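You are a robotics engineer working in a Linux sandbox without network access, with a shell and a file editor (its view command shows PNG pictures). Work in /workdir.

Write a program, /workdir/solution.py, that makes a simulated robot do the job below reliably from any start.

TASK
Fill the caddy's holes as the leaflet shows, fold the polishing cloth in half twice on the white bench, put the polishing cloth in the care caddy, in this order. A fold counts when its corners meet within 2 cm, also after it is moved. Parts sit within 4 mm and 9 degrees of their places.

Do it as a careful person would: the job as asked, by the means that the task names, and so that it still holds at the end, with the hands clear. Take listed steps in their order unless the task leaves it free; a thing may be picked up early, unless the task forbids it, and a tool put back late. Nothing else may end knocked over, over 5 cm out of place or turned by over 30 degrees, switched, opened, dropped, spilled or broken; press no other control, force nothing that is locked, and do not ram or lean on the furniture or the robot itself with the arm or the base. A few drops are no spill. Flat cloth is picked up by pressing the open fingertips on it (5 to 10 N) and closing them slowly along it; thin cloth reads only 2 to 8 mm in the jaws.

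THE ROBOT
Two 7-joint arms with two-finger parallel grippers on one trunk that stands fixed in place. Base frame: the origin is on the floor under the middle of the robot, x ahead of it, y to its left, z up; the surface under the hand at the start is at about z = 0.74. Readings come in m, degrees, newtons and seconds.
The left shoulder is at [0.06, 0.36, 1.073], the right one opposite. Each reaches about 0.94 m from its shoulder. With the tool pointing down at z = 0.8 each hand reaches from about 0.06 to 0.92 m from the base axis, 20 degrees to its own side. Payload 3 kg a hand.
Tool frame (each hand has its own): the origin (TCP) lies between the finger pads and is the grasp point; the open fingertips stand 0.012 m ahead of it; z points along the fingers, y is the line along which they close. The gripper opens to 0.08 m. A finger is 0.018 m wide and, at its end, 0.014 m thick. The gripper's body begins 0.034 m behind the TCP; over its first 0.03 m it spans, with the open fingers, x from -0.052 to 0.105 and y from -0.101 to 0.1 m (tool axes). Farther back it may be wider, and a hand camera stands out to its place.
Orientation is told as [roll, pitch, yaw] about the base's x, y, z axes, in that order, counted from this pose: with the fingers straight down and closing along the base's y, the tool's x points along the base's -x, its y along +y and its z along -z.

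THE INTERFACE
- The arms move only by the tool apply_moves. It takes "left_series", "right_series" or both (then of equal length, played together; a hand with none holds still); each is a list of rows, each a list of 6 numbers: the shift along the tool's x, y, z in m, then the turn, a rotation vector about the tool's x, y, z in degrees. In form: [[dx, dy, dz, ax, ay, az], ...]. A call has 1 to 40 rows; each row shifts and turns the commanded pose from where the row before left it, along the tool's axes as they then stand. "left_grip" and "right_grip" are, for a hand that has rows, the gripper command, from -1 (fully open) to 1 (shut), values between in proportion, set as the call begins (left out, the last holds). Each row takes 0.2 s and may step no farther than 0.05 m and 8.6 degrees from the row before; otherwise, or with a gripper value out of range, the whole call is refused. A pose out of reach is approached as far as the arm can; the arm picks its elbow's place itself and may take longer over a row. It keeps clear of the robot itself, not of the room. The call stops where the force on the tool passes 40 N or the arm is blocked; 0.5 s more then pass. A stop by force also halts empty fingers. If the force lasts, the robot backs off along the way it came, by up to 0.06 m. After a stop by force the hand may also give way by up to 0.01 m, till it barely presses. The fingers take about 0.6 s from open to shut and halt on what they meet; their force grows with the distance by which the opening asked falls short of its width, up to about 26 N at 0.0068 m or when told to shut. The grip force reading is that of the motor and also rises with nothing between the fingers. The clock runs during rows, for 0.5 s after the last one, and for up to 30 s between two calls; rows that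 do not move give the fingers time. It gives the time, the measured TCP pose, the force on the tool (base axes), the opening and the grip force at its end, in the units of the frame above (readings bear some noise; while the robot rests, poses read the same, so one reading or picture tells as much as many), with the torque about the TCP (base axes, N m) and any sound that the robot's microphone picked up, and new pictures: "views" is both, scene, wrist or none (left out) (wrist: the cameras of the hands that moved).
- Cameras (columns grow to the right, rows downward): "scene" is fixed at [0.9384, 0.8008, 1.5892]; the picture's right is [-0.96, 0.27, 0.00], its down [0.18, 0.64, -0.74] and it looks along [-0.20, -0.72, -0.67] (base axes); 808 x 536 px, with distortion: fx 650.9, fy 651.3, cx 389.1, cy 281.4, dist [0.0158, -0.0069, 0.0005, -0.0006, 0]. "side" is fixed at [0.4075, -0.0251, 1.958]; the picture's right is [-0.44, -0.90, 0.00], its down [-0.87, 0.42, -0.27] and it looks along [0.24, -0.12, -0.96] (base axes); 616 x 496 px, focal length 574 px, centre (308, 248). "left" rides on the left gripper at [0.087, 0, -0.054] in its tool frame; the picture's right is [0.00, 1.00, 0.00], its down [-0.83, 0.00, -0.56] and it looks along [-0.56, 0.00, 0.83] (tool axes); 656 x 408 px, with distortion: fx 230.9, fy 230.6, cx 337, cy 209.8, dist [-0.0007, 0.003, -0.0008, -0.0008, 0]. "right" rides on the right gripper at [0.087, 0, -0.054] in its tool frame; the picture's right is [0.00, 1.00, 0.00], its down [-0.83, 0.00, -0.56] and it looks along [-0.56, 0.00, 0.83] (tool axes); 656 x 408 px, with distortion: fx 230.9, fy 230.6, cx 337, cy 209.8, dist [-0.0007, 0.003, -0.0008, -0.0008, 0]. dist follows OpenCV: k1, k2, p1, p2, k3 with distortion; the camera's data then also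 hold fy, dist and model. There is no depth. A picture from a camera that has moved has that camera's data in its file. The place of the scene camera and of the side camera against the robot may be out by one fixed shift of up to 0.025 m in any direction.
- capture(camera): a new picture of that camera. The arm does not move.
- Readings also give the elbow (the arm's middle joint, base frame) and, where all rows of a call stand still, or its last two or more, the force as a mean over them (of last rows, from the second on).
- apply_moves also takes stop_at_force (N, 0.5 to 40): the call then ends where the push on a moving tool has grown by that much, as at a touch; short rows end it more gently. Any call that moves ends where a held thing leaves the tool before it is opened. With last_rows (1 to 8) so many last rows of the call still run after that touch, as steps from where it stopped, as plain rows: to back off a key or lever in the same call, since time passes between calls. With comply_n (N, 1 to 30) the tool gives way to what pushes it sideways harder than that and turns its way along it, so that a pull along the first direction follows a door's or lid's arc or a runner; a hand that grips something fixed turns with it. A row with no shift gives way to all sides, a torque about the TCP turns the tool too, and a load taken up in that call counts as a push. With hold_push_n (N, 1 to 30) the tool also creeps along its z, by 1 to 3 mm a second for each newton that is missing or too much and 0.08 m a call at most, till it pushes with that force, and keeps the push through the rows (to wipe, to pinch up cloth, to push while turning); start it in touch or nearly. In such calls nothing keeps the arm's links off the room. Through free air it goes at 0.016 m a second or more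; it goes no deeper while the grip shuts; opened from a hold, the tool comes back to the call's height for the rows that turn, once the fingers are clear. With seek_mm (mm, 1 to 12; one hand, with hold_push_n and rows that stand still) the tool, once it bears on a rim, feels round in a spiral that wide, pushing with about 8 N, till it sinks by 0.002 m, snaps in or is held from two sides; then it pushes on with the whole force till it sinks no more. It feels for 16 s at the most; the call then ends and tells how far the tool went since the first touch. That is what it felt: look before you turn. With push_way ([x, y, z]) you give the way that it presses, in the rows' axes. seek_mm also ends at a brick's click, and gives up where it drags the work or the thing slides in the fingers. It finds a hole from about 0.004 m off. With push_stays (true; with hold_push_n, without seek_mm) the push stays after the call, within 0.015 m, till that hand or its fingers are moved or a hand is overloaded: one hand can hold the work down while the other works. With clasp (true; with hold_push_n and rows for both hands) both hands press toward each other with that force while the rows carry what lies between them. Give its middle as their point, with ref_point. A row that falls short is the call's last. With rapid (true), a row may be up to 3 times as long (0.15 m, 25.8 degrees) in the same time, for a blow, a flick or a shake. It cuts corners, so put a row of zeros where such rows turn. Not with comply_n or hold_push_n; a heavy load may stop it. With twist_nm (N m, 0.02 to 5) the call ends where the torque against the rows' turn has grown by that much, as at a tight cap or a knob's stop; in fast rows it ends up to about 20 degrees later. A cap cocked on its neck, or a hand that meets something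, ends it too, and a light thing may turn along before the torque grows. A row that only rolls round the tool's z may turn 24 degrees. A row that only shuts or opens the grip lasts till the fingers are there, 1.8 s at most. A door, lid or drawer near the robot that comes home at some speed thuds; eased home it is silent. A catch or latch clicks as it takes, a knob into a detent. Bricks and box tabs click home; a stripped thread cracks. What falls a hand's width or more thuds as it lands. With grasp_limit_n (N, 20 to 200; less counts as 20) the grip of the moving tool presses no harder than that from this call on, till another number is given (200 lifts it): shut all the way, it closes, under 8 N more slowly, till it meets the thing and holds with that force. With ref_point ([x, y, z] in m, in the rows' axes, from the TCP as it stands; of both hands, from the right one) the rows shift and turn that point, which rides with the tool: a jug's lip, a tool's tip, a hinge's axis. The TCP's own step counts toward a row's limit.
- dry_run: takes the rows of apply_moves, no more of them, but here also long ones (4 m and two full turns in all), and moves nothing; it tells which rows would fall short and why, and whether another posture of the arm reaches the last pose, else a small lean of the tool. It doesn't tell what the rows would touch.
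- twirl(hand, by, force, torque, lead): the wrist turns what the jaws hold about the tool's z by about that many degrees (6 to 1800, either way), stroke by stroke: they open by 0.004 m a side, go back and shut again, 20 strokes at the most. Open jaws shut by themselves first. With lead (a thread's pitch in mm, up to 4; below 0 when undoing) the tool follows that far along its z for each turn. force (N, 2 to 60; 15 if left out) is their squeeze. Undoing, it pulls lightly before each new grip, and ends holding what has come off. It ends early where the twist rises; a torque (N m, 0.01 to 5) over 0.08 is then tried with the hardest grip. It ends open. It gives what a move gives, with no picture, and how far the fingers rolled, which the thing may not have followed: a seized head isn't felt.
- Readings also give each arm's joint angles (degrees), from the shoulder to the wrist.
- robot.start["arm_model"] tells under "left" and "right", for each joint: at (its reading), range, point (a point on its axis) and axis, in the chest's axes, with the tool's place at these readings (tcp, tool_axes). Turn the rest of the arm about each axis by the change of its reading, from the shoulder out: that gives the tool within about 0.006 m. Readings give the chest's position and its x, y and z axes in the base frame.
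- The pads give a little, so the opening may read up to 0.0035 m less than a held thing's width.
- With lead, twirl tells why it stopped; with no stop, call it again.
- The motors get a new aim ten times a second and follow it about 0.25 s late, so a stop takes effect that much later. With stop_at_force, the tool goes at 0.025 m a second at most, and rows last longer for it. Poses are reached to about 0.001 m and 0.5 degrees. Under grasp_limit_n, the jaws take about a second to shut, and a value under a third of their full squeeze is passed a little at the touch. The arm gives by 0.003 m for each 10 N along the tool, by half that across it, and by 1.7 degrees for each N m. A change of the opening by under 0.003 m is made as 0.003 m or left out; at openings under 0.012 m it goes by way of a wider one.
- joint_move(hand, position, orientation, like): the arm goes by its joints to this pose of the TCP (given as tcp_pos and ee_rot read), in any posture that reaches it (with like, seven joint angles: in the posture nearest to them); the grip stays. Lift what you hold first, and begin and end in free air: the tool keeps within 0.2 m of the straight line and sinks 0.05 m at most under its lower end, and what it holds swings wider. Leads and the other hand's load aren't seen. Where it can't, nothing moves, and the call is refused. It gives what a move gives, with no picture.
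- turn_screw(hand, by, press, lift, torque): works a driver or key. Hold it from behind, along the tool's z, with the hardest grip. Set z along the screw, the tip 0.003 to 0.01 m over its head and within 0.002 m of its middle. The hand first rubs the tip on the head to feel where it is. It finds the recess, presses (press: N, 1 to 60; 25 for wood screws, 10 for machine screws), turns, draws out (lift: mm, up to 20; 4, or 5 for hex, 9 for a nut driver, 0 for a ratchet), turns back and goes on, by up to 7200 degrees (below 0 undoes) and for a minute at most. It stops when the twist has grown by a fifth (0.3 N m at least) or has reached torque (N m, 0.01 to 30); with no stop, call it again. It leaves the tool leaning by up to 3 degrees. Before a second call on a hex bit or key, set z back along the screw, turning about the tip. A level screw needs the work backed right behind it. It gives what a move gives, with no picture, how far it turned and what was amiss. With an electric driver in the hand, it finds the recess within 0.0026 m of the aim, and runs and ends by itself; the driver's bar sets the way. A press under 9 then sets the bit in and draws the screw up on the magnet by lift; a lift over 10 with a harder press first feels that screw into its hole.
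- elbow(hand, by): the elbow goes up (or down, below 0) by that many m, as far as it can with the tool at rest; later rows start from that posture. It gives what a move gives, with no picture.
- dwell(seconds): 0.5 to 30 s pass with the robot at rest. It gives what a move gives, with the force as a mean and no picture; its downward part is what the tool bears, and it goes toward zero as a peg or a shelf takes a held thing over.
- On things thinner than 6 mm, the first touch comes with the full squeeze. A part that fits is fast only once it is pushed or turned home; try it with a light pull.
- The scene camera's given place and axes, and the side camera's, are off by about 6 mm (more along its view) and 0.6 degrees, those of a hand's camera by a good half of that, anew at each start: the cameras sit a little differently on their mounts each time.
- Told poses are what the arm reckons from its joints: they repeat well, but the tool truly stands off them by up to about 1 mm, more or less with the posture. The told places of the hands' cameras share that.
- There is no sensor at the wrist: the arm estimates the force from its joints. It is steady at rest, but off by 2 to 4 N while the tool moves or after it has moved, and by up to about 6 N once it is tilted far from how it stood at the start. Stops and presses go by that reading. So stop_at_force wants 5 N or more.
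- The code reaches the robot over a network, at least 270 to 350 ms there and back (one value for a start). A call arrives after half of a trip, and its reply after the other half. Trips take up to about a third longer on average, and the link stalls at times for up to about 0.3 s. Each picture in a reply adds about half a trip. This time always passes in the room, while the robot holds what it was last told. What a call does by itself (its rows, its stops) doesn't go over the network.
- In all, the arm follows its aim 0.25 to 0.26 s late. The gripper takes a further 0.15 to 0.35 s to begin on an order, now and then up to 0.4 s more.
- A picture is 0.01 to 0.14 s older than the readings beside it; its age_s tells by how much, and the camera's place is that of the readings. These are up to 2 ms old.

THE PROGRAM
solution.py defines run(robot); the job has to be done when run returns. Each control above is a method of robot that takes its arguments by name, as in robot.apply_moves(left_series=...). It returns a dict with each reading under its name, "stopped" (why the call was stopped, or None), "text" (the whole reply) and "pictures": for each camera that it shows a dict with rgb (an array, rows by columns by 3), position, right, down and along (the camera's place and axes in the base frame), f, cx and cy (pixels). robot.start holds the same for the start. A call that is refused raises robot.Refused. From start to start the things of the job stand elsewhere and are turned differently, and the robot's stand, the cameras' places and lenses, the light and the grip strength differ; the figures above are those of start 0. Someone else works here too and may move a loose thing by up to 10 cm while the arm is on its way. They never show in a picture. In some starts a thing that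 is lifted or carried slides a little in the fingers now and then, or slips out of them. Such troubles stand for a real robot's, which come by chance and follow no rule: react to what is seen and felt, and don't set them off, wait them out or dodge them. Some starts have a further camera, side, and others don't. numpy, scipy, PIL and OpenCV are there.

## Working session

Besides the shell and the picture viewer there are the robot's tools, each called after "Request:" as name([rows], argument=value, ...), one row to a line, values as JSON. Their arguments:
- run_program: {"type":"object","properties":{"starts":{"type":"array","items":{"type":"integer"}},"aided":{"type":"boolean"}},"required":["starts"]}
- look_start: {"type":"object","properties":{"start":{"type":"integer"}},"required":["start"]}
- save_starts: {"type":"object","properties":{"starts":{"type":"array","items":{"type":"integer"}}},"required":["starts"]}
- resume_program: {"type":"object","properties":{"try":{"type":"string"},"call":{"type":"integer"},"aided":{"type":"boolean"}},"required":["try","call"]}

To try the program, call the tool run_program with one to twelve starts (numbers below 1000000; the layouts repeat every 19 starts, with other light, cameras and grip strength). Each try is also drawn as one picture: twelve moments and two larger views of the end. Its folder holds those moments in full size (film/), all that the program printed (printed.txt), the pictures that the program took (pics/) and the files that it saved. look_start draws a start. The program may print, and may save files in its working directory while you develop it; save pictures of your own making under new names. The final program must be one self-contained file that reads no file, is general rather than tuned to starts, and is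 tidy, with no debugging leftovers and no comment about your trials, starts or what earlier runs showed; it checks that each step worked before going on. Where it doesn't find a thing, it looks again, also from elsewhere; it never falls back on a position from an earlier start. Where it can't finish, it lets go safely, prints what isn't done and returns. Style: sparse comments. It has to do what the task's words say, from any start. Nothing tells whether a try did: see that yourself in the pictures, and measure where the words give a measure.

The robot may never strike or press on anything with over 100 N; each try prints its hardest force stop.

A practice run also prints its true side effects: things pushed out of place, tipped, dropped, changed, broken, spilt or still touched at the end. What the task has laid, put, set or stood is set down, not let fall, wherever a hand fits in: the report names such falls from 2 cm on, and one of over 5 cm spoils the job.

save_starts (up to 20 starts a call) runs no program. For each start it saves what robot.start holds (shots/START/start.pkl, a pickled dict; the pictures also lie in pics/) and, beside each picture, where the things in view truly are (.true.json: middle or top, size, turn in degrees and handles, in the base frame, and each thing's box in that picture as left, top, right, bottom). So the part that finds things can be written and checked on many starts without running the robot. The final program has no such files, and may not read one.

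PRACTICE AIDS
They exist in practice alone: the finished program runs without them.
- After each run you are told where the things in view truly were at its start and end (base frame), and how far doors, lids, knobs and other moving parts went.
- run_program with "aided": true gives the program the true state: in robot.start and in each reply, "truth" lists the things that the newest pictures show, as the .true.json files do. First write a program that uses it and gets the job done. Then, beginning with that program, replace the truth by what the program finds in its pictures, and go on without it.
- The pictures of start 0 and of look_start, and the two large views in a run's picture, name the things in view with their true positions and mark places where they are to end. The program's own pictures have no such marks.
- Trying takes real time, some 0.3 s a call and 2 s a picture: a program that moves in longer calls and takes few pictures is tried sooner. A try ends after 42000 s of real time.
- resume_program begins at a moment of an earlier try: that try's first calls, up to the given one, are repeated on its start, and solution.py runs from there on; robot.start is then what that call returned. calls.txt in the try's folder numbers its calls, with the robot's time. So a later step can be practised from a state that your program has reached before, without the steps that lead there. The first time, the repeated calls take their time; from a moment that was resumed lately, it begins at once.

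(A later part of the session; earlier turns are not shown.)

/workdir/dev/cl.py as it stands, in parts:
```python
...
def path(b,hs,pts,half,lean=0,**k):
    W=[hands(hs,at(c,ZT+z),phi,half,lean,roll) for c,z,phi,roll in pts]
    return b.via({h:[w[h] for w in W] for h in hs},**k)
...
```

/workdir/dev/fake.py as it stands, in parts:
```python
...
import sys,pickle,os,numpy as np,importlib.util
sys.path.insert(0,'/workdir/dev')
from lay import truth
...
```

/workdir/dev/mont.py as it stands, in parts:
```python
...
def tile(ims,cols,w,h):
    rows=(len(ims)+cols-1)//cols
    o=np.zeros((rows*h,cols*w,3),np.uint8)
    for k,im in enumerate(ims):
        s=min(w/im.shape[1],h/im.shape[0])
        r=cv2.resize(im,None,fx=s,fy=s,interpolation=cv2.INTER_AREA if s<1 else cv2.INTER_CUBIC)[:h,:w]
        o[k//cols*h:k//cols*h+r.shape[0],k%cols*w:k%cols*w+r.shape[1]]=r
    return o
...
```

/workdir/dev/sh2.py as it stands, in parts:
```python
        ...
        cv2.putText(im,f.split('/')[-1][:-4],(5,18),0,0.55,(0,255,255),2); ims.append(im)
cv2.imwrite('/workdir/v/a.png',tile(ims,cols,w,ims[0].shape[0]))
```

Request:
run_program(starts=[190,191,192,193,194,195,196,197,198,199], aided=true)

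```text
start 190: the program ran to its end; ended at 170 s after 69 calls; force stops 0; side effects: none; picture: runs/019_start190/film.png
truly, at the start (base frame, m): care caddy middle [0.638, -0.278, 0.758], turned -7.0 degrees; polish bottle middle [0.828, -0.116, 0.798], turned 39.0 degrees; oil bottle middle [0.828, -0.026, 0.791], turned 158.0 degrees; yellow wax crayon middle [0.697, -0.075, 0.776], turned 56.0 degrees; touch-up marker middle [0.55, -0.072, 0.794], turned -99.0 degrees; red wax crayon middle [0.752, -0.045, 0.776], turned -83.0 degrees; stencil brush middle [0.633, -0.085, 0.797], turned -99.0 degrees; polishing cloth middle [0.68, 0.175, 0.74], its own corners [[0.505, 0.311, 0.741], [0.543, 0.012, 0.741], [0.845, 0.044, 0.741], [0.807, 0.343, 0.741]], 100% lying open; white bench top [0.81, -0.015, 0.74], turned -90.0 degrees; care caddy top [0.635, -0.307, 0.746], turned -7.0 degrees; marker holder middle [0.571, -0.075, 0.75], turned -99.0 degrees
truly, at the end (base frame, m): care caddy middle [0.638, -0.278, 0.758], turned -7.0 degrees; polish bottle middle [0.552, -0.163, 0.806], turned 39.0 degrees; oil bottle middle [0.606, -0.17, 0.799], turned -71.0 degrees; yellow wax crayon middle [0.757, -0.188, 0.784], turned -75.0 degrees; touch-up marker middle [0.649, -0.175, 0.796], turned 152.0 degrees; red wax crayon middle [0.721, -0.185, 0.784], turned 93.0 degrees; stencil brush middle [0.685, -0.18, 0.799], turned -148.0 degrees; polishing cloth middle [0.68, 0.175, 0.74], its own corners [[0.505, 0.311, 0.741], [0.543, 0.012, 0.741], [0.845, 0.044, 0.741], [0.807, 0.343, 0.741]], 100% lying open; white bench top [0.81, -0.015, 0.74], turned -90.0 degrees; care caddy top [0.635, -0.307, 0.746], turned -7.0 degrees; marker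 holder middle [0.571, -0.075, 0.75], turned -99.0 degrees

start 191: the program ran to its end; ended at 156 s after 66 calls; force stops 0; side effects: none; picture: runs/019_start191/film.png
truly, at the start (base frame, m): care caddy middle [0.578, -0.296, 0.758], turned -93.0 degrees; polish bottle middle [0.764, -0.227, 0.798], turned 81.0 degrees; oil bottle middle [0.773, -0.066, 0.791], turned -161.0 degrees; yellow wax crayon middle [0.415, -0.097, 0.776], turned 7.0 degrees; touch-up marker middle [0.584, -0.1, 0.794], turned -78.0 degrees; red wax crayon middle [0.666, -0.023, 0.776], turned 59.0 degrees; stencil brush middle [0.666, -0.082, 0.797], turned -78.0 degrees; polishing cloth middle [0.609, 0.206, 0.74], its own corners [[0.468, 0.377, 0.741], [0.439, 0.076, 0.741], [0.741, 0.042, 0.741], [0.769, 0.342, 0.741]], 100% lying open; white bench top [0.71, -0.015, 0.74], turned -90.0 degrees; care caddy top [0.548, -0.294, 0.746], turned -93.0 degrees; marker holder middle [0.604, -0.096, 0.75], turned -78.0 degrees; care kit leaflet middle [0.934, -0.02, 0.873], turned -94.0 degrees
truly, at the end (base frame, m): care caddy middle [0.578, -0.296, 0.758], turned -93.0 degrees; polish bottle middle [0.687, -0.201, 0.806], turned 81.0 degrees; oil bottle middle [0.684, -0.256, 0.799], turned -160.0 degrees; yellow wax crayon middle [0.675, -0.41, 0.784], turned 7.0 degrees; touch-up marker middle [0.682, -0.3, 0.796], turned -46.0 degrees; red wax crayon middle [0.678, -0.371, 0.784], turned 51.0 degrees; stencil brush middle [0.68, -0.336, 0.799], turned -87.0 degrees; polishing cloth middle [0.609, 0.206, 0.74], its own corners [[0.468, 0.377, 0.741], [0.439, 0.076, 0.741], [0.741, 0.042, 0.741], [0.769, 0.342, 0.741]], 100% lying open; white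 bench top [0.71, -0.015, 0.74], turned -90.0 degrees; care caddy top [0.549, -0.294, 0.746], turned -93.0 degrees; marker holder middle [0.604, -0.096, 0.75], turned -78.0 degrees; leg foot middle [0.75, 0.62, 0.773], turned -90.0 degrees; care kit leaflet middle [0.934, -0.02, 0.873], turned -94.0 degrees; leg foot middle [0.75, 0.71, 0.773], turned -90.0 degrees

start 192: the program ran to its end; ended at 144 s after 66 calls; force stops 0; side effects: none; picture: runs/019_start192/film.png
truly, at the start (base frame, m): care caddy middle [0.567, -0.26, 0.758], turned -89.0 degrees; polish bottle middle [0.743, -0.12, 0.798], turned 4.0 degrees; oil bottle middle [0.77, -0.23, 0.791], turned -113.0 degrees; yellow wax crayon middle [0.679, -0.069, 0.776], turned 134.0 degrees; touch-up marker middle [0.481, -0.066, 0.794], turned -85.0 degrees; red wax crayon middle [0.474, -0.003, 0.776], turned -168.0 degrees; stencil brush middle [0.565, -0.058, 0.797], turned -85.0 degrees; polishing cloth middle [0.579, 0.198, 0.74], its own corners [[0.429, 0.361, 0.741], [0.417, 0.059, 0.741], [0.72, 0.041, 0.741], [0.732, 0.343, 0.741]], 100% lying open; white bench top [0.71, -0.015, 0.74], turned -90.0 degrees; care caddy top [0.537, -0.26, 0.746], turned -89.0 degrees; marker holder middle [0.502, -0.064, 0.75], turned -85.0 degrees; care kit leaflet middle [0.903, 0.028, 0.873], turned -94.0 degrees
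truly, at the end (base frame, m): care caddy middle [0.567, -0.26, 0.758], turned -89.0 degrees; polish bottle middle [0.669, -0.158, 0.806], turned 5.0 degrees; oil bottle middle [0.669, -0.214, 0.799], turned -113.0 degrees; yellow wax crayon middle [0.672, -0.369, 0.826], turned -67.0 degrees; touch-up marker middle [0.67, -0.257, 0.796], turned -65.0 degrees; red wax crayon middle [0.772, -0.324, 0.75], turned -92.0 degrees; stencil brush middle [0.671, -0.341, 0.783], turned 0.0 degrees; polishing cloth middle [0.579, 0.198, 0.74], its own corners [[0.429, 0.361, 0.741], [0.417, 0.059, 0.741], [0.72, 0.041, 0.741], [0.732, 0.343, 0.741]], 100% lying open; white bench top [0.71, -0.015, 0.74], turned -90.0 degrees; care caddy top [0.537, -0.26, 0.746], turned -89.0 degrees; marker holder middle [0.503, -0.064, 0.75], turned -84.0 degrees; leg foot middle [0.75, 0.62, 0.773], turned -90.0 degrees; care kit leaflet middle [0.903, 0.028, 0.873], turned -94.0 degrees; leg foot middle [0.75, 0.71, 0.773], turned -90.0 degrees

start 193: the program ran to its end; ended at 144 s after 64 calls; force stops 0; side effects: none; picture: runs/019_start193/film.png
truly, at the start (base frame, m): care caddy middle [0.673, -0.27, 0.758], turned -90.0 degrees; polish bottle middle [0.735, -0.087, 0.798], turned 60.0 degrees; oil bottle middle [0.805, -0.095, 0.791], turned 52.0 degrees; yellow wax crayon middle [0.765, 0.022, 0.776], turned -28.0 degrees; touch-up marker middle [0.569, -0.063, 0.794], turned -78.0 degrees; red wax crayon middle [0.45, 0.027, 0.776], turned -152.0 degrees; stencil brush middle [0.652, -0.046, 0.797], turned -78.0 degrees; polishing cloth middle [0.628, 0.252, 0.74], its own corners [[0.484, 0.421, 0.741], [0.461, 0.12, 0.741], [0.763,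 0.09, 0.741], [0.786, 0.391, 0.741]], 100% lying open; white bench top [0.76, 0.035, 0.74], turned -90.0 degrees; care caddy top [0.643, -0.27, 0.746], turned -90.0 degrees; marker holder middle [0.59, -0.059, 0.75], turned -78.0 degrees
truly, at the end (base frame, m): care caddy middle [0.673, -0.27, 0.758], turned -90.0 degrees; polish bottle middle [0.776, -0.171, 0.806], turned 63.0 degrees; oil bottle middle [0.805, -0.096, 0.791], turned 53.0 degrees; yellow wax crayon middle [0.777, -0.378, 0.784], turned 59.0 degrees; touch-up marker middle [0.776, -0.267, 0.796], turned -58.0 degrees; red wax crayon middle [0.777, -0.34, 0.784], turned -172.0 degrees; stencil brush middle [0.776, -0.303, 0.799], turned -69.0 degrees; polishing cloth middle [0.628, 0.252, 0.74], its own corners [[0.484, 0.421, 0.741], [0.461, 0.12, 0.741], [0.763, 0.09, 0.741], [0.786, 0.391, 0.741]], 100% lying open; white bench top [0.76, 0.035, 0.74], turned -90.0 degrees; care caddy top [0.643, -0.27, 0.746], turned -90.0 degrees; marker holder middle [0.59, -0.058, 0.75], turned -79.0 degrees

start 194: the program ran to its end; ended at 165 s after 66 calls; force stops 0; side effects: none; picture: runs/019_start194/film.png
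truly, at the start (base frame, m): care caddy middle [0.667, -0.408, 0.758], turned -79.0 degrees; polish bottle middle [0.798, -0.17, 0.798], turned 131.0 degrees; oil bottle middle [0.729, -0.186, 0.791], turned -92.0 degrees; yellow wax crayon middle [0.49, -0.123, 0.776], turned 145.0 degrees; touch-up marker middle [0.587, -0.194, 0.794], turned -100.0 degrees; red wax crayon middle [0.573, -0.129, 0.776], turned -161.0 degrees; stencil brush middle [0.67, -0.209, 0.797], turned -100.0 degrees; polishing cloth middle [0.68, 0.073, 0.74], its own corners [[0.531, 0.237, 0.741], [0.517, -0.065, 0.741], [0.82, -0.084, 0.741], [0.833, 0.217, 0.741]], 100% lying open; white bench top [0.81, -0.115, 0.74], turned -90.0 degrees; care caddy top [0.638, -0.414, 0.746], turned -79.0 degrees; marker holder middle [0.608, -0.198, 0.75], turned -100.0 degrees
truly, at the end (base frame, m): care caddy middle [0.667, -0.408, 0.758], turned -79.0 degrees; polish bottle middle [0.749, -0.291, 0.806], turned 130.0 degrees; oil bottle middle [0.76, -0.346, 0.799], turned 125.0 degrees; yellow wax crayon middle [0.79, -0.495, 0.784], turned 146.0 degrees; touch-up marker middle [0.768, -0.385, 0.796], turned -50.0 degrees; red wax crayon middle [0.781, -0.457, 0.784], turned 180.0 degrees; stencil brush middle [0.775, -0.42, 0.799], turned -98.0 degrees; polishing cloth middle [0.68, 0.073, 0.74], its own corners [[0.531, 0.237, 0.741], [0.517, -0.065, 0.741], [0.82, -0.084, 0.741], [0.833, 0.217, 0.741]], 100% lying open; white bench top [0.81, -0.115, 0.74], turned -90.0 degrees; care caddy top [0.638, -0.414, 0.746], turned -79.0 degrees; marker holder middle [0.608, -0.198, 0.75], turned -100.0 degrees; leg foot middle [0.85, 0.52, 0.773], turned -90.0 degrees

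start 195: the program ran to its end; ended at 165 s after 66 calls; force stops 0; side effects: none; picture: runs/019_start195/film.png
truly, at the start (base frame, m): care caddy middle [0.618, -0.277, 0.758], turned -90.0 degrees; polish bottle middle [0.761, -0.083, 0.798], turned 133.0 degrees; oil bottle middle [0.808, -0.174, 0.791], turned 85.0 degrees; yellow wax crayon middle [0.691, -0.034, 0.776], turned 66.0 degrees; touch-up marker middle [0.55, -0.062, 0.794], turned -104.0 degrees; red wax crayon middle [0.674, 0.016, 0.777], turned 117.0 degrees; stencil brush middle [0.632, -0.082, 0.797], turned -104.0 degrees; polishing cloth middle [0.676, 0.149, 0.74], its own corners [[0.51, 0.296, 0.741], [0.529, -0.006, 0.741], [0.832, 0.007, 0.741], [0.814, 0.309, 0.741]], 100% lying open; white bench top [0.81, -0.015, 0.74], turned -90.0 degrees; care caddy top [0.588, -0.277, 0.746], turned -90.0 degrees; marker holder middle [0.57, -0.067, 0.75], turned -104.0 degrees
truly, at the end (base frame, m): care caddy middle [0.618, -0.277, 0.758], turned -90.0 degrees; polish bottle middle [0.722, -0.177, 0.806], turned 133.0 degrees; oil bottle middle [0.722, -0.232, 0.799], turned -175.0 degrees; yellow wax crayon middle [0.721, -0.385, 0.784], turned 74.0 degrees; touch-up marker middle [0.721, -0.275, 0.796], turned -64.0 degrees; red wax crayon middle [0.722, -0.347, 0.784], turned -122.0 degrees; stencil brush middle [0.722, -0.311, 0.799], turned -53.0 degrees; polishing cloth middle [0.676, 0.149, 0.74], its own corners [[0.51, 0.296, 0.741], [0.529, -0.006, 0.741], [0.832, 0.007, 0.741], [0.814, 0.309, 0.741]], 100% lying open; white bench top [0.81, -0.015, 0.74], turned -90.0 degrees; care caddy top [0.589, -0.277, 0.746], turned -90.0 degrees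; marker holder middle [0.57, -0.067, 0.75], turned -104.0 degrees

start 196: the program ran to its end; ended at 155 s after 66 calls; force stops 0; side effects: none; picture: runs/019_start196/film.png
truly, at the start (base frame, m): care caddy middle [0.621, -0.385, 0.758], turned -177.0 degrees; polish bottle middle [0.683, -0.168, 0.798], turned 58.0 degrees; oil bottle middle [0.779, -0.141, 0.791], turned 28.0 degrees; yellow wax crayon middle [0.446, -0.258, 0.776], turned -115.0 degrees; touch-up marker middle [0.495, -0.168, 0.794], turned -100.0 degrees; red wax crayon middle [0.795, -0.281, 0.776], turned 128.0 degrees; stencil brush middle [0.578, -0.182, 0.797], turned -100.0 degrees; polishing cloth middle [0.634, 0.094, 0.74], its own corners [[0.47, 0.243, 0.741], [0.485, -0.059, 0.741], [0.789, -0.049, 0.741], [0.773, 0.252, 0.741]], 100% lying open; white bench top [0.76, -0.115, 0.74], turned -90.0 degrees; care caddy top [0.62, -0.356, 0.746], turned -177.0 degrees; marker holder middle [0.516, -0.171, 0.75], turned -100.0 degrees
truly, at the end (base frame, m): care caddy middle [0.621, -0.385, 0.758], turned -177.0 degrees; polish bottle middle [0.726, -0.484, 0.806], turned 58.0 degrees; oil bottle middle [0.671, -0.486, 0.799], turned 27.0 degrees; yellow wax crayon middle [0.518, -0.494, 0.784], turned -115.0 degrees; touch-up marker middle [0.63, -0.488, 0.796], turned -101.0 degrees; red wax crayon middle [0.556, -0.493, 0.784], turned 130.0 degrees; stencil brush middle [0.593, -0.491, 0.799], turned -102.0 degrees; polishing cloth middle [0.634, 0.094, 0.74], its own corners [[0.47, 0.243, 0.741], [0.485, -0.059, 0.741], [0.789, -0.049, 0.741], [0.773, 0.252, 0.741]], 100% lying open; white bench top [0.76, -0.115, 0.74], turned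 -90.0 degrees; care caddy top [0.62, -0.356, 0.746], turned -177.0 degrees; marker holder middle [0.516, -0.171, 0.75], turned -100.0 degrees; leg foot middle [0.8, 0.52, 0.773], turned -90.0 degrees; leg foot middle [0.8, 0.61, 0.773], turned -90.0 degrees; leg tube middle [0.75, 0.692, 0.784], turned -90.0 degrees

start 197: the program ran to its end; ended at 134 s after 60 calls; force stops 0; side effects: none; picture: runs/019_start197/film.png
truly, at the start (base frame, m): care caddy middle [0.661, -0.372, 0.758], turned 84.0 degrees; polish bottle middle [0.88, -0.255, 0.798], turned 144.0 degrees; oil bottle middle [0.804, -0.138, 0.791], turned 165.0 degrees; yellow wax crayon middle [0.605, -0.071, 0.776], turned -74.0 degrees; touch-up marker middle [0.578, -0.158, 0.794], turned -96.0 degrees; red wax crayon middle [0.504, -0.078, 0.776], turned 168.0 degrees; stencil brush middle [0.662, -0.166, 0.797], turned -96.0 degrees; polishing cloth middle [0.691, 0.116, 0.74], its own corners [[0.513, 0.248, 0.741], [0.558, -0.05, 0.741], [0.859, -0.012, 0.741], [0.814, 0.287, 0.741]], 100% lying open; white bench top [0.81, -0.065, 0.74], turned -90.0 degrees; care caddy top [0.69, -0.375, 0.746], turned 84.0 degrees; marker holder middle [0.599, -0.16, 0.75], turned -96.0 degrees
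truly, at the end (base frame, m): care caddy middle [0.661, -0.372, 0.758], turned 84.0 degrees; polish bottle middle [0.88, -0.254, 0.798], turned 147.0 degrees; oil bottle middle [0.553, -0.405, 0.799], turned 165.0 degrees; yellow wax crayon middle [0.569, -0.252, 0.784], turned -74.0 degrees; touch-up marker middle [0.579, -0.121, 0.763], turned 44.0 degrees; red wax crayon middle [0.566, -0.291, 0.784], turned 168.0 degrees; stencil brush middle [0.562, -0.326, 0.799], turned -86.0 degrees; polishing cloth middle [0.691, 0.116, 0.74], its own corners [[0.513, 0.248, 0.741], [0.558, -0.05, 0.741], [0.859, -0.012, 0.741], [0.814, 0.287, 0.741]], 100% lying open; white bench top [0.81, -0.065, 0.74], turned -90.0 degrees; care caddy top [0.69, -0.375, 0.746], turned 84.0 degrees; marker holder middle [0.599, -0.16, 0.75], turned -96.0 degrees

start 198: the program ran to its end; ended at 158 s after 71 calls; force stops 0; side effects: none; picture: runs/019_start198/film.png
truly, at the start (base frame, m): care caddy middle [0.611, -0.185, 0.758], turned -104.0 degrees; polish bottle middle [0.784, 0.058, 0.798], turned -114.0 degrees; oil bottle middle [0.702, 0.076, 0.791], turned -169.0 degrees; yellow wax crayon middle [0.445, 0.161, 0.776], turned 165.0 degrees; touch-up marker middle [0.566, 0.012, 0.794], turned -86.0 degrees; red wax crayon middle [0.518, 0.066, 0.776], turned 115.0 degrees; stencil brush middle [0.649, 0.017, 0.797], turned -86.0 degrees; polishing cloth middle [0.645, 0.283, 0.74], its own corners [[0.485, 0.436, 0.741], [0.492, 0.134, 0.741], [0.796, 0.136, 0.741], [0.788, 0.438, 0.741]], 100% lying open; white bench top [0.76, 0.085, 0.74], turned -90.0 degrees; care caddy top [0.582, -0.178, 0.746], turned -104.0 degrees; marker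 holder middle [0.587, 0.013, 0.75], turned -86.0 degrees
truly, at the end (base frame, m): care caddy middle [0.612, -0.185, 0.758], turned -104.0 degrees; polish bottle middle [0.736, -0.113, 0.806], turned -94.0 degrees; oil bottle middle [0.723, -0.168, 0.799], turned -69.0 degrees; yellow wax crayon middle [0.69, -0.301, 0.802], turned 163.0 degrees; touch-up marker middle [0.712, -0.209, 0.796], turned -77.0 degrees; red wax crayon middle [0.696, -0.276, 0.785], turned 94.0 degrees; stencil brush middle [0.704, -0.242, 0.799], turned -66.0 degrees; polishing cloth middle [0.645, 0.283, 0.74], its own corners [[0.485, 0.436, 0.741], [0.492, 0.134, 0.741], [0.796, 0.136, 0.741], [0.788, 0.438, 0.741]], 100% lying open; white bench top [0.76, 0.085, 0.74], turned -90.0 degrees; care caddy top [0.583, -0.178, 0.746], turned -104.0 degrees; marker holder middle [0.587, 0.013, 0.75], turned -86.0 degrees

start 199: the program ran to its end; ended at 155 s after 66 calls; force stops 0; side effects: none; picture: runs/019_start199/film.png
truly, at the start (base frame, m): care caddy middle [0.601, -0.373, 0.758], turned 4.0 degrees; polish bottle middle [0.801, -0.081, 0.798], turned -130.0 degrees; oil bottle middle [0.8, -0.24, 0.791], turned -90.0 degrees; yellow wax crayon middle [0.447, -0.034, 0.776], turned -164.0 degrees; touch-up marker middle [0.523, -0.111, 0.794], turned -106.0 degrees; red wax crayon middle [0.666, -0.098, 0.776], turned 88.0 degrees; stencil brush middle [0.603, -0.135, 0.797], turned -106.0 degrees; polishing cloth middle [0.628, 0.166, 0.74], its own corners [[0.452, 0.301, 0.741], [0.493, 0.001, 0.741], [0.794, 0.036, 0.741], [0.753, 0.335, 0.741]], 100% lying open; white bench top [0.76, -0.065, 0.74], turned -90.0 degrees; care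 caddy top [0.603, -0.403, 0.746], turned 4.0 degrees
truly, at the end (base frame, m): care caddy middle [0.601, -0.373, 0.758], turned 4.0 degrees; polish bottle middle [0.493, -0.276, 0.806], turned -131.0 degrees; oil bottle middle [0.55, -0.273, 0.799], turned 1.0 degrees; yellow wax crayon middle [0.702, -0.263, 0.784], turned -163.0 degrees; touch-up marker middle [0.591, -0.271, 0.796], turned -97.0 degrees; red wax crayon middle [0.664, -0.265, 0.784], turned 137.0 degrees; stencil brush middle [0.629, -0.267, 0.799], turned -105.0 degrees; polishing cloth middle [0.628, 0.166, 0.74], its own corners [[0.452, 0.301, 0.741], [0.493, 0.001, 0.741], [0.794, 0.036, 0.741], [0.753, 0.335, 0.741]], 100% lying open; white bench top [0.76, -0.065, 0.74], turned -90.0 degrees; care caddy top [0.603, -0.403, 0.746], turned 4.0 degrees; marker holder middle [0.543, -0.117, 0.75], turned -106.0 degrees; leg foot middle [0.8, 0.57, 0.773], turned -90.0 degrees; leg foot middle [0.8, 0.66, 0.773], turned -90.0 degrees
```

```bash
cd /workdir; for s in 192 193 197 198; do echo == $s; grep -E "^#|!!" runs/019_start$s/log.txt | grep -v "^ *in " | cut -c1-170; done; grep -h "inhand" runs/019_start19[014569]/log.txt | cut -c10-70 | column -c 200; grep -A3 "down oil" runs/019_start193/log.txt | cut -c1-200;  grep -A3 "down polish" runs/019_start197/log.txt | cut -c1-200; grep -h "^ *in " runs/019_start190/log.txt | cut -c1-220
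```

```text
== 192
# leaflet True [0.903 0.028 0.873] -4.0
# plan polish bottle 0 -70.0 -70.0 gap [32.6, 45.1] ease [74.1, 114.7]
# inhand polish bottle [-0.2, -0.1, -1.2] 0 hole moved [0.0, 0.0, 0.0]
# depth polish bottle [0.4, 0.3, 2.7]
# end polish bottle [0.3, 0.2, 2.0] 0
# plan oil bottle -12 -80.0 -80.0 gap [17.9, 17.0] ease [78.1, 109.7]
# inhand oil bottle [0.5, -0.1, 0.3] 0 hole moved [0.0, 0.0, 0.0]
# depth oil bottle [0.3, -0.6, 1.8]
# end oil bottle [-0.7, -0.3, 2.0] 0
# plan marker 12 70.0 90.0 gap [18.9, 16.2] ease [63.3, 102.7]
# inhand marker [0.0, -0.6, -0.4] 0 hole moved [0.0, 0.0, 0.0]
# depth marker [0.4, -0.2, 1.9]
# end marker [-0.4, -0.8, 2.0] 0
# plan brush 12 60.0 90.0 gap [23.8, 16.9] ease [71.8, 102.9]
# inhand brush [0.2, 1.7, -13.4] 0 hole moved [0.0, 0.0, 0.0]
# depth brush [1.4, -0.0, 42.5]
# end brush [-1.1, -48.8, 26.0] 90
# plan red crayon 0 90.0 90.0 gap [36.5, -7.5] ease [85.9, 99.1]
# inhand red crayon [0.0, 0.8, 0.4] 0 hole moved [0.0, 0.0, 0.0]
# depth red crayon [1.0, 1.7, 42.7]
# end red crayon [-0.7, 0.7, 44.0] 0
# plan yellow crayon 32 -70.0 90.0 gap [23.6, -2.9] ease [96.5, 117.1]
# inhand yellow crayon [0.4, -1.9, 0.5] 0 hole moved [0.0, 0.0, 0.0]
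# depth yellow crayon [1.2, -0.1, 43.2]
# end yellow crayon [-0.4, -1.8, 44.0] 0
== 193
# leaflet True [ 0.954 -0.003  0.873] -1.0
# plan polish bottle 0 -70.0 -70.0 gap [20.4, 42.8] ease [70.0, 56.0]
# inhand polish bottle [0.4, -0.6, -1.5] 0 hole moved [0.0, 0.0, 0.0]
# depth polish bottle [0.1, -0.4, 3.1]
# end polish bottle [-0.5, -1.0, 2.0] 0
# no reach -36 140.0 -80.0
# plan oil bottle 24 -40.0 80.0 gap [8.5, 19.8] ease [51.9, 99.0]
  carry oil bottle r [0.8051, -0.0953, 0.9797] [0.3, -24.1, -39.7] F [0.3, 0.3, 0.4] w 0.0 49.2 J [30, 45, -9, 70, -18, 56, 72] !! stopped in row 4 (right hand): the held
# lost oil bottle
# plan marker 0 40.0 60.0 gap [21.6, 20.0] ease [100.3, 78.9]
# inhand marker [-0.7, 0.2, -0.6] 1 hole moved [0.0, 0.0, 0.0]
# depth marker [0.3, 0.7, 2.0]
# end marker [-0.5, 1.0, 2.0] 0
# plan brush 12 80.0 90.0 gap [22.6, 17.3] ease [96.2, 85.9]
# inhand brush [-0.6, 0.4, -0.3] 0 hole moved [0.0, 0.0, 0.0]
# depth brush [0.2, 0.5, 1.4]
# end brush [-0.5, 1.0, 2.0] 0
# plan red crayon -36 -60.0 -80.0 gap [46.0, 5.5] ease [92.3, 54.3]
# inhand red crayon [0.1, 0.3, -0.5] 0 hole moved [0.0, 0.0, 0.0]
# depth red crayon [0.5, -0.1, 1.9]
# end red crayon [0.5, 0.5, 2.0] 0
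# plan yellow crayon 12 -20.0 70.0 gap [22.2, 7.3] ease [27.1, 98.2]
# inhand yellow crayon [-0.3, 0.4, 1.1] 1 hole moved [0.0, 0.0, 0.0]
# depth yellow crayon [0.4, -0.1, 1.5]
# end yellow crayon [0.5, 1.0, 2.0] 0
== 197
# leaflet False [ 1.02 -0.05  0.  ] 0
# plan polish bottle 24 20.0 30.0 gap [37.5, 64.0] ease [53.0, 54.5]
  carry polish bottle r [0.8237, -0.2893, 0.9156] [0.1, -24.2, 21.8] F [1.4, 0.7, 1.7] w 0.0 33.7 J [-13, 42, 21, 92, -11, 26, -13] !! stopped in row 3 (right hand): the 
# lost polish bottle
# plan oil bottle 12 30.0 30.0 gap [19.7, 50.2] ease [67.4, 64.0]
# inhand oil bottle [0.2, -0.1, -0.8] 0 hole moved [0.0, 0.0, 0.0]
# depth oil bottle [1.2, 0.2, 2.1]
# end oil bottle [-0.4, 0.4, 2.0] 0
# plan marker -12 110.0 80.0 gap [18.9, 15.7] ease [98.3, 94.2]
  carry marker r [0.5694, -0.2582, 0.9135] [0.1, 11.7, 92.7] F [1.6, 0.5, 1.7] w 0.0 66.5 J [-18, 12, 32, 130, -26, 45, -60] !! stopped in row 4 (right hand): the held th
# lost marker
# plan brush -12 60.0 70.0 gap [20.9, 18.4] ease [132.2, 100.4]
# inhand brush [-0.8, 0.6, -0.2] 0 hole moved [0.0, 0.0, 0.0]
# depth brush [-0.1, 0.6, 2.2]
# end brush [0.4, 0.4, 2.0] 0
# plan red crayon -36 100.0 100.0 gap [19.1, 6.3] ease [134.2, 105.0]
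# inhand red crayon [-0.3, -0.1, -0.1] 0 hole moved [0.0, 0.0, 0.0]
# depth red crayon [0.4, -0.6, 2.0]
# end red crayon [0.6, 0.1, 2.0] 0
# plan yellow crayon -36 80.0 80.0 gap [26.9, 5.3] ease [93.4, 133.7]
# inhand yellow crayon [0.3, 1.3, -0.4] 0 hole moved [0.0, 0.0, 0.0]
# depth yellow crayon [0.1, -0.1, 2.7]
# end yellow crayon [-0.5, 0.8, 2.0] 0
== 198
# leaflet True [0.957 0.075 0.873] -9.0
# no reach -24 190.0 190.0
# no reach -24 190.0 130.0
# no reach -24 180.0 200.0
# no reach -24 180.0 130.0
# no reach -24 200.0 160.0
# plan polish bottle 32 80.0 100.0 gap [18.0, 52.2] ease [30.5, 93.6]
# inhand polish bottle [0.3, 0.3, -2.8] 0 hole moved [0.0, 0.0, 0.0]
# depth polish bottle [0.2, -0.1, 4.8]
# end polish bottle [0.4, 0.0, 2.0] 0
# plan oil bottle 32 -40.0 60.0 gap [17.9, 18.1] ease [50.3, 71.2]
# inhand oil bottle [0.2, -0.6, 0.0] 0 hole moved [0.0, 0.0, 0.0]
# depth oil bottle [0.0, 0.4, 2.4]
# end oil bottle [-0.2, -1.1, 2.0] 0
# plan marker 12 70.0 80.0 gap [18.2, 14.7] ease [81.2, 104.8]
# inhand marker [0.2, -1.5, -0.4] 1 hole moved [0.0, 0.0, 0.0]
# depth marker [-0.0, 0.3, 2.2]
# end marker [-0.9, -0.9, 2.0] 0
# plan brush 12 60.0 80.0 gap [21.4, 16.3] ease [92.1, 102.5]
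# inhand brush [0.5, 0.2, -0.6] 0 hole moved [0.0, 0.0, 0.0]
# depth brush [-0.4, 0.1, 2.1]
# end brush [-0.2, 1.0, 2.0] 0
# plan red crayon -36 -60.0 -90.0 gap [18.2, 6.2] ease [103.6, 114.3]
# inhand red crayon [0.7, 0.1, 0.4] 1 hole moved [0.0, 0.0, 0.0]
# depth red crayon [-0.1, 0.0, 2.4]
# end red crayon [0.6, 0.4, 2.0] 0
# plan yellow crayon 0 50.0 50.0 gap [71.2, 7.7] ease [105.3, 102.0]
# inhand yellow crayon [-1.1, -1.2, 1.1] 1 hole moved [0.0, 0.0, 0.0]
# depth yellow crayon [0.2, 0.0, 28.7]
# end yellow crayon [3.9, 14.8, 19.0] 29
  down oil bottle r [0.8051, -0.0958, 0.8352] [0.1, -24.1, -40.2] F [-1.4, 0.4, 1.5] w 0.0464 43.8 J [29, 57, -10, 70, -19, 44, 78]  
  down oil bottle r [0.8049, -0.0953, 0.8358] [0.1, -24.1, -40.2] F [-1.5, 0.6, 2.7] w 0.0234 46.1 J [30, 57, -10, 70, -20, 44, 78]  
  lift oil bottle r [0.8048, -0.0956, 0.864] [0.0, -24.0, -40.2] F [0.1, -0.8, -0.2] w 0.0234 47.6 J [30, 54, -10, 71, -19, 46, 77]  
  carry oil bottle r [0.8051, -0.0953, 0.9797] [0.3, -24.1, -39.7] F [0.3, 0.3, 0.4] w 0.0 49.2 J [30, 45, -9, 70, -18, 56, 72] !! stopped in row 4 (right hand): the held thing left the tool; the comm
# lost oil bottle
  down polish bottle r [0.8802, -0.2547, 0.8507] [0.2, -23.9, 19.9] F [0.2, 0.7, 1.3] w 0.046 28.1 J [-4, 58, 15, 70, -11, 30, -10]  
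  down polish bottle r [0.8793, -0.2546, 0.8513] [-0.1, -24.1, 20.0] F [0.1, 1.1, 2.7] w 0.0236 30.3 J [-4, 58, 15, 71, -11, 29, -10]  
  lift polish bottle r [0.8798, -0.2544, 0.8799] [-0.1, -24.0, 20.0] F [-0.5, 1.9, -1.4] w 0.0236 31.8 J [-4, 55, 15, 72, -11, 31, -10]  
  carry polish bottle r [0.8237, -0.2893, 0.9156] [0.1, -24.2, 21.8] F [1.4, 0.7, 1.7] w 0.0 33.7 J [-13, 42, 21, 92, -11, 26, -13] !! stopped in row 3 (right hand): the held thing left the tool; the 
# lost polish bottle
  in polish bottle r [0.5515, -0.1628, 0.8598] [0.0, -23.9, -20.2] F [0.5, -1.2, 1.3] w 0.0234 37.3 J [31, 16, -11, 137, -55, 15, 93] !! stopped in row 7 (right hand): the force on the tool changed by as much as was aske
  in polish bottle r [0.5515, -0.1628, 0.8598] [0.0, -23.9, -20.2] F [0.8, -1.0, 1.0] w 0.0355 38.8 J [31, 16, -11, 137, -55, 15, 93]  
  in oil bottle r [0.6064, -0.1702, 0.8431] [0.0, -24.0, 160.1] F [0.2, -0.8, -1.7] w 0.0238 59.9 J [-34, 54, 57, 103, -31, 68, -124] !! stopped in row 7 (right hand): the force on the tool changed by as much as was aske
  in oil bottle r [0.6064, -0.1702, 0.8431] [0.0, -24.0, 160.1] F [0.1, -0.2, -1.7] w 0.0355 61.3 J [-34, 54, 57, 103, -31, 68, -124]  
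  in marker r [0.6493, -0.1751, 0.8296] [-0.5, 24.0, -10.1] F [-0.7, -0.6, -1.0] w 0.0175 80.8 J [-6, 46, 26, 90, -9, 70, 31] !! stopped in row 7 (right hand): the force on the tool changed by as much as was asked; the c
  in marker r [0.6492, -0.175, 0.8296] [-0.5, 24.0, -10.1] F [-0.4, -0.5, -1.1] w 0.0308 82.2 J [-6, 46, 26, 90, -9, 70, 31]  
  in brush r [0.6843, -0.1798, 0.825] [0.3, -12.0, 169.7] F [-0.4, -1.6, -0.4] w 0.014 104.8 J [-25, 57, 51, 91, -40, 66, -133] !! stopped in row 7 (right hand): the force on the tool changed by as much as was asked; the
  in brush r [0.6843, -0.1797, 0.825] [0.3, -12.0, 169.7] F [-0.3, -1.4, -0.5] w 0.0269 106.0 J [-25, 57, 51, 91, -40, 66, -133]  
  in red crayon r [0.721, -0.1841, 0.8181] [0.2, -31.8, 129.9] F [-0.9, -0.1, -1.9] w 0.0179 133.0 J [-30, 75, 62, 74, -33, 74, -106] !! stopped in row 5 (right hand): the force on the tool changed by as much as was aske
  in red crayon r [0.721, -0.1841, 0.818] [0.4, -32.3, 129.8] F [-0.8, 0.2, -2.5] w 0.032 134.4 J [-30, 75, 62, 74, -33, 75, -106]  
  in yellow crayon r [0.759, -0.1888, 0.7996] [-0.1, -11.8, 149.8] F [-0.6, -0.7, -0.5] w 0.0191 162.1 J [-15, 65, 42, 70, -33, 67, -124] !! stopped in row 7 (right hand): the force on the tool changed by as much as was 
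  in yellow crayon r [0.7582, -0.1883, 0.7997] [-0.1, -11.8, 149.8] F [-0.6, -0.9, -0.7] w 0.0324 163.5 J [-15, 65, 42, 70, -33, 67, -124]  bash: column: command not found
```

```bash
cd /workdir
cat > dev/data.py <<'E'
import pickle,glob,json,cv2,numpy as np
def load(run):
    rec=pickle.load(open(run+'/rec.pkl','rb')); fs={}
    for f in sorted(glob.glob(run+'/pics/*.png')): fs.setdefault(f.split('_')[-1][:-4],[]).append(f)
    k={c:0 for c in fs}
    for r in rec:
        for c,p in r['pics'].items(): p['file']=fs[c][k[c]]; k[c]+=1
    return rec
def pic(r,c='right'): return {**r['pics'][c],'rgb':cv2.imread(r['pics'][c]['file'])[...,::-1].copy()}
def true(r,name): return next(t for n,t in r['truth'].items() if all(w in n for w in name.split()) and ('holder' in name or 'holder' not in n) and 'centre' in t)
E
python - <<'E'
import sys; sys.path.insert(0,'/workdir/dev')
from data import *; from mont import tile
rec=load('/workdir/runs/019_start197'); print([(i,r['tag']) for i,r in enumerate(rec)])
ims=[]
for i in [1,2,3,4,5,6,10,13,14,17,18,19]:
    im=pic(rec[i])['rgb'][...,::-1].copy(); cv2.putText(im,f"{i} {rec[i]['tag']}",(5,18),0,.6,(0,255,255),2); ims.append(im)
cv2.imwrite('/workdir/v/a.png',tile(ims,3,656,408))
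E
```

```text
[(0, 'start'), (1, 'survey'), (2, 'survey'), (3, 'survey'), (4, 'survey'), (5, 'survey'), (6, 'hover polish bottle'), (7, 'down polish bottle'), (8, 'lift polish bottle'), (9, 'carry polish bottle'), (10, 'carry polish bottle'), (11, 'hover oil bottle'), (12, 'down oil bottle'), (13, 'lift oil bottle'), (14, 'carry oil bottle'), (15, 'over oil bottle'), (16, 'up oil bottle'), (17, 'hover marker'), (18, 'down marker'), (19, 'lift marker'), (20, 'carry marker'), (21, 'carry marker'), (22, 'hover brush'), (23, 'down brush'), (24, 'lift brush'), (25, 'carry brush'), (26, 'over brush'), (27, 'up brush'), (28, 'hover red crayon'), (29, 'down red crayon'), (30, 'lift red crayon'), (31, 'carry red crayon'), (32, 'over red crayon'), (33, 'up red crayon'), (34, 'hover yellow crayon'), (35, 'down yellow crayon'), (36, 'lift yellow crayon'), (37, 'carry yellow crayon'), (38, 'over yellow crayon'), (39, 'up yellow crayon'), (40, 'end')]
```

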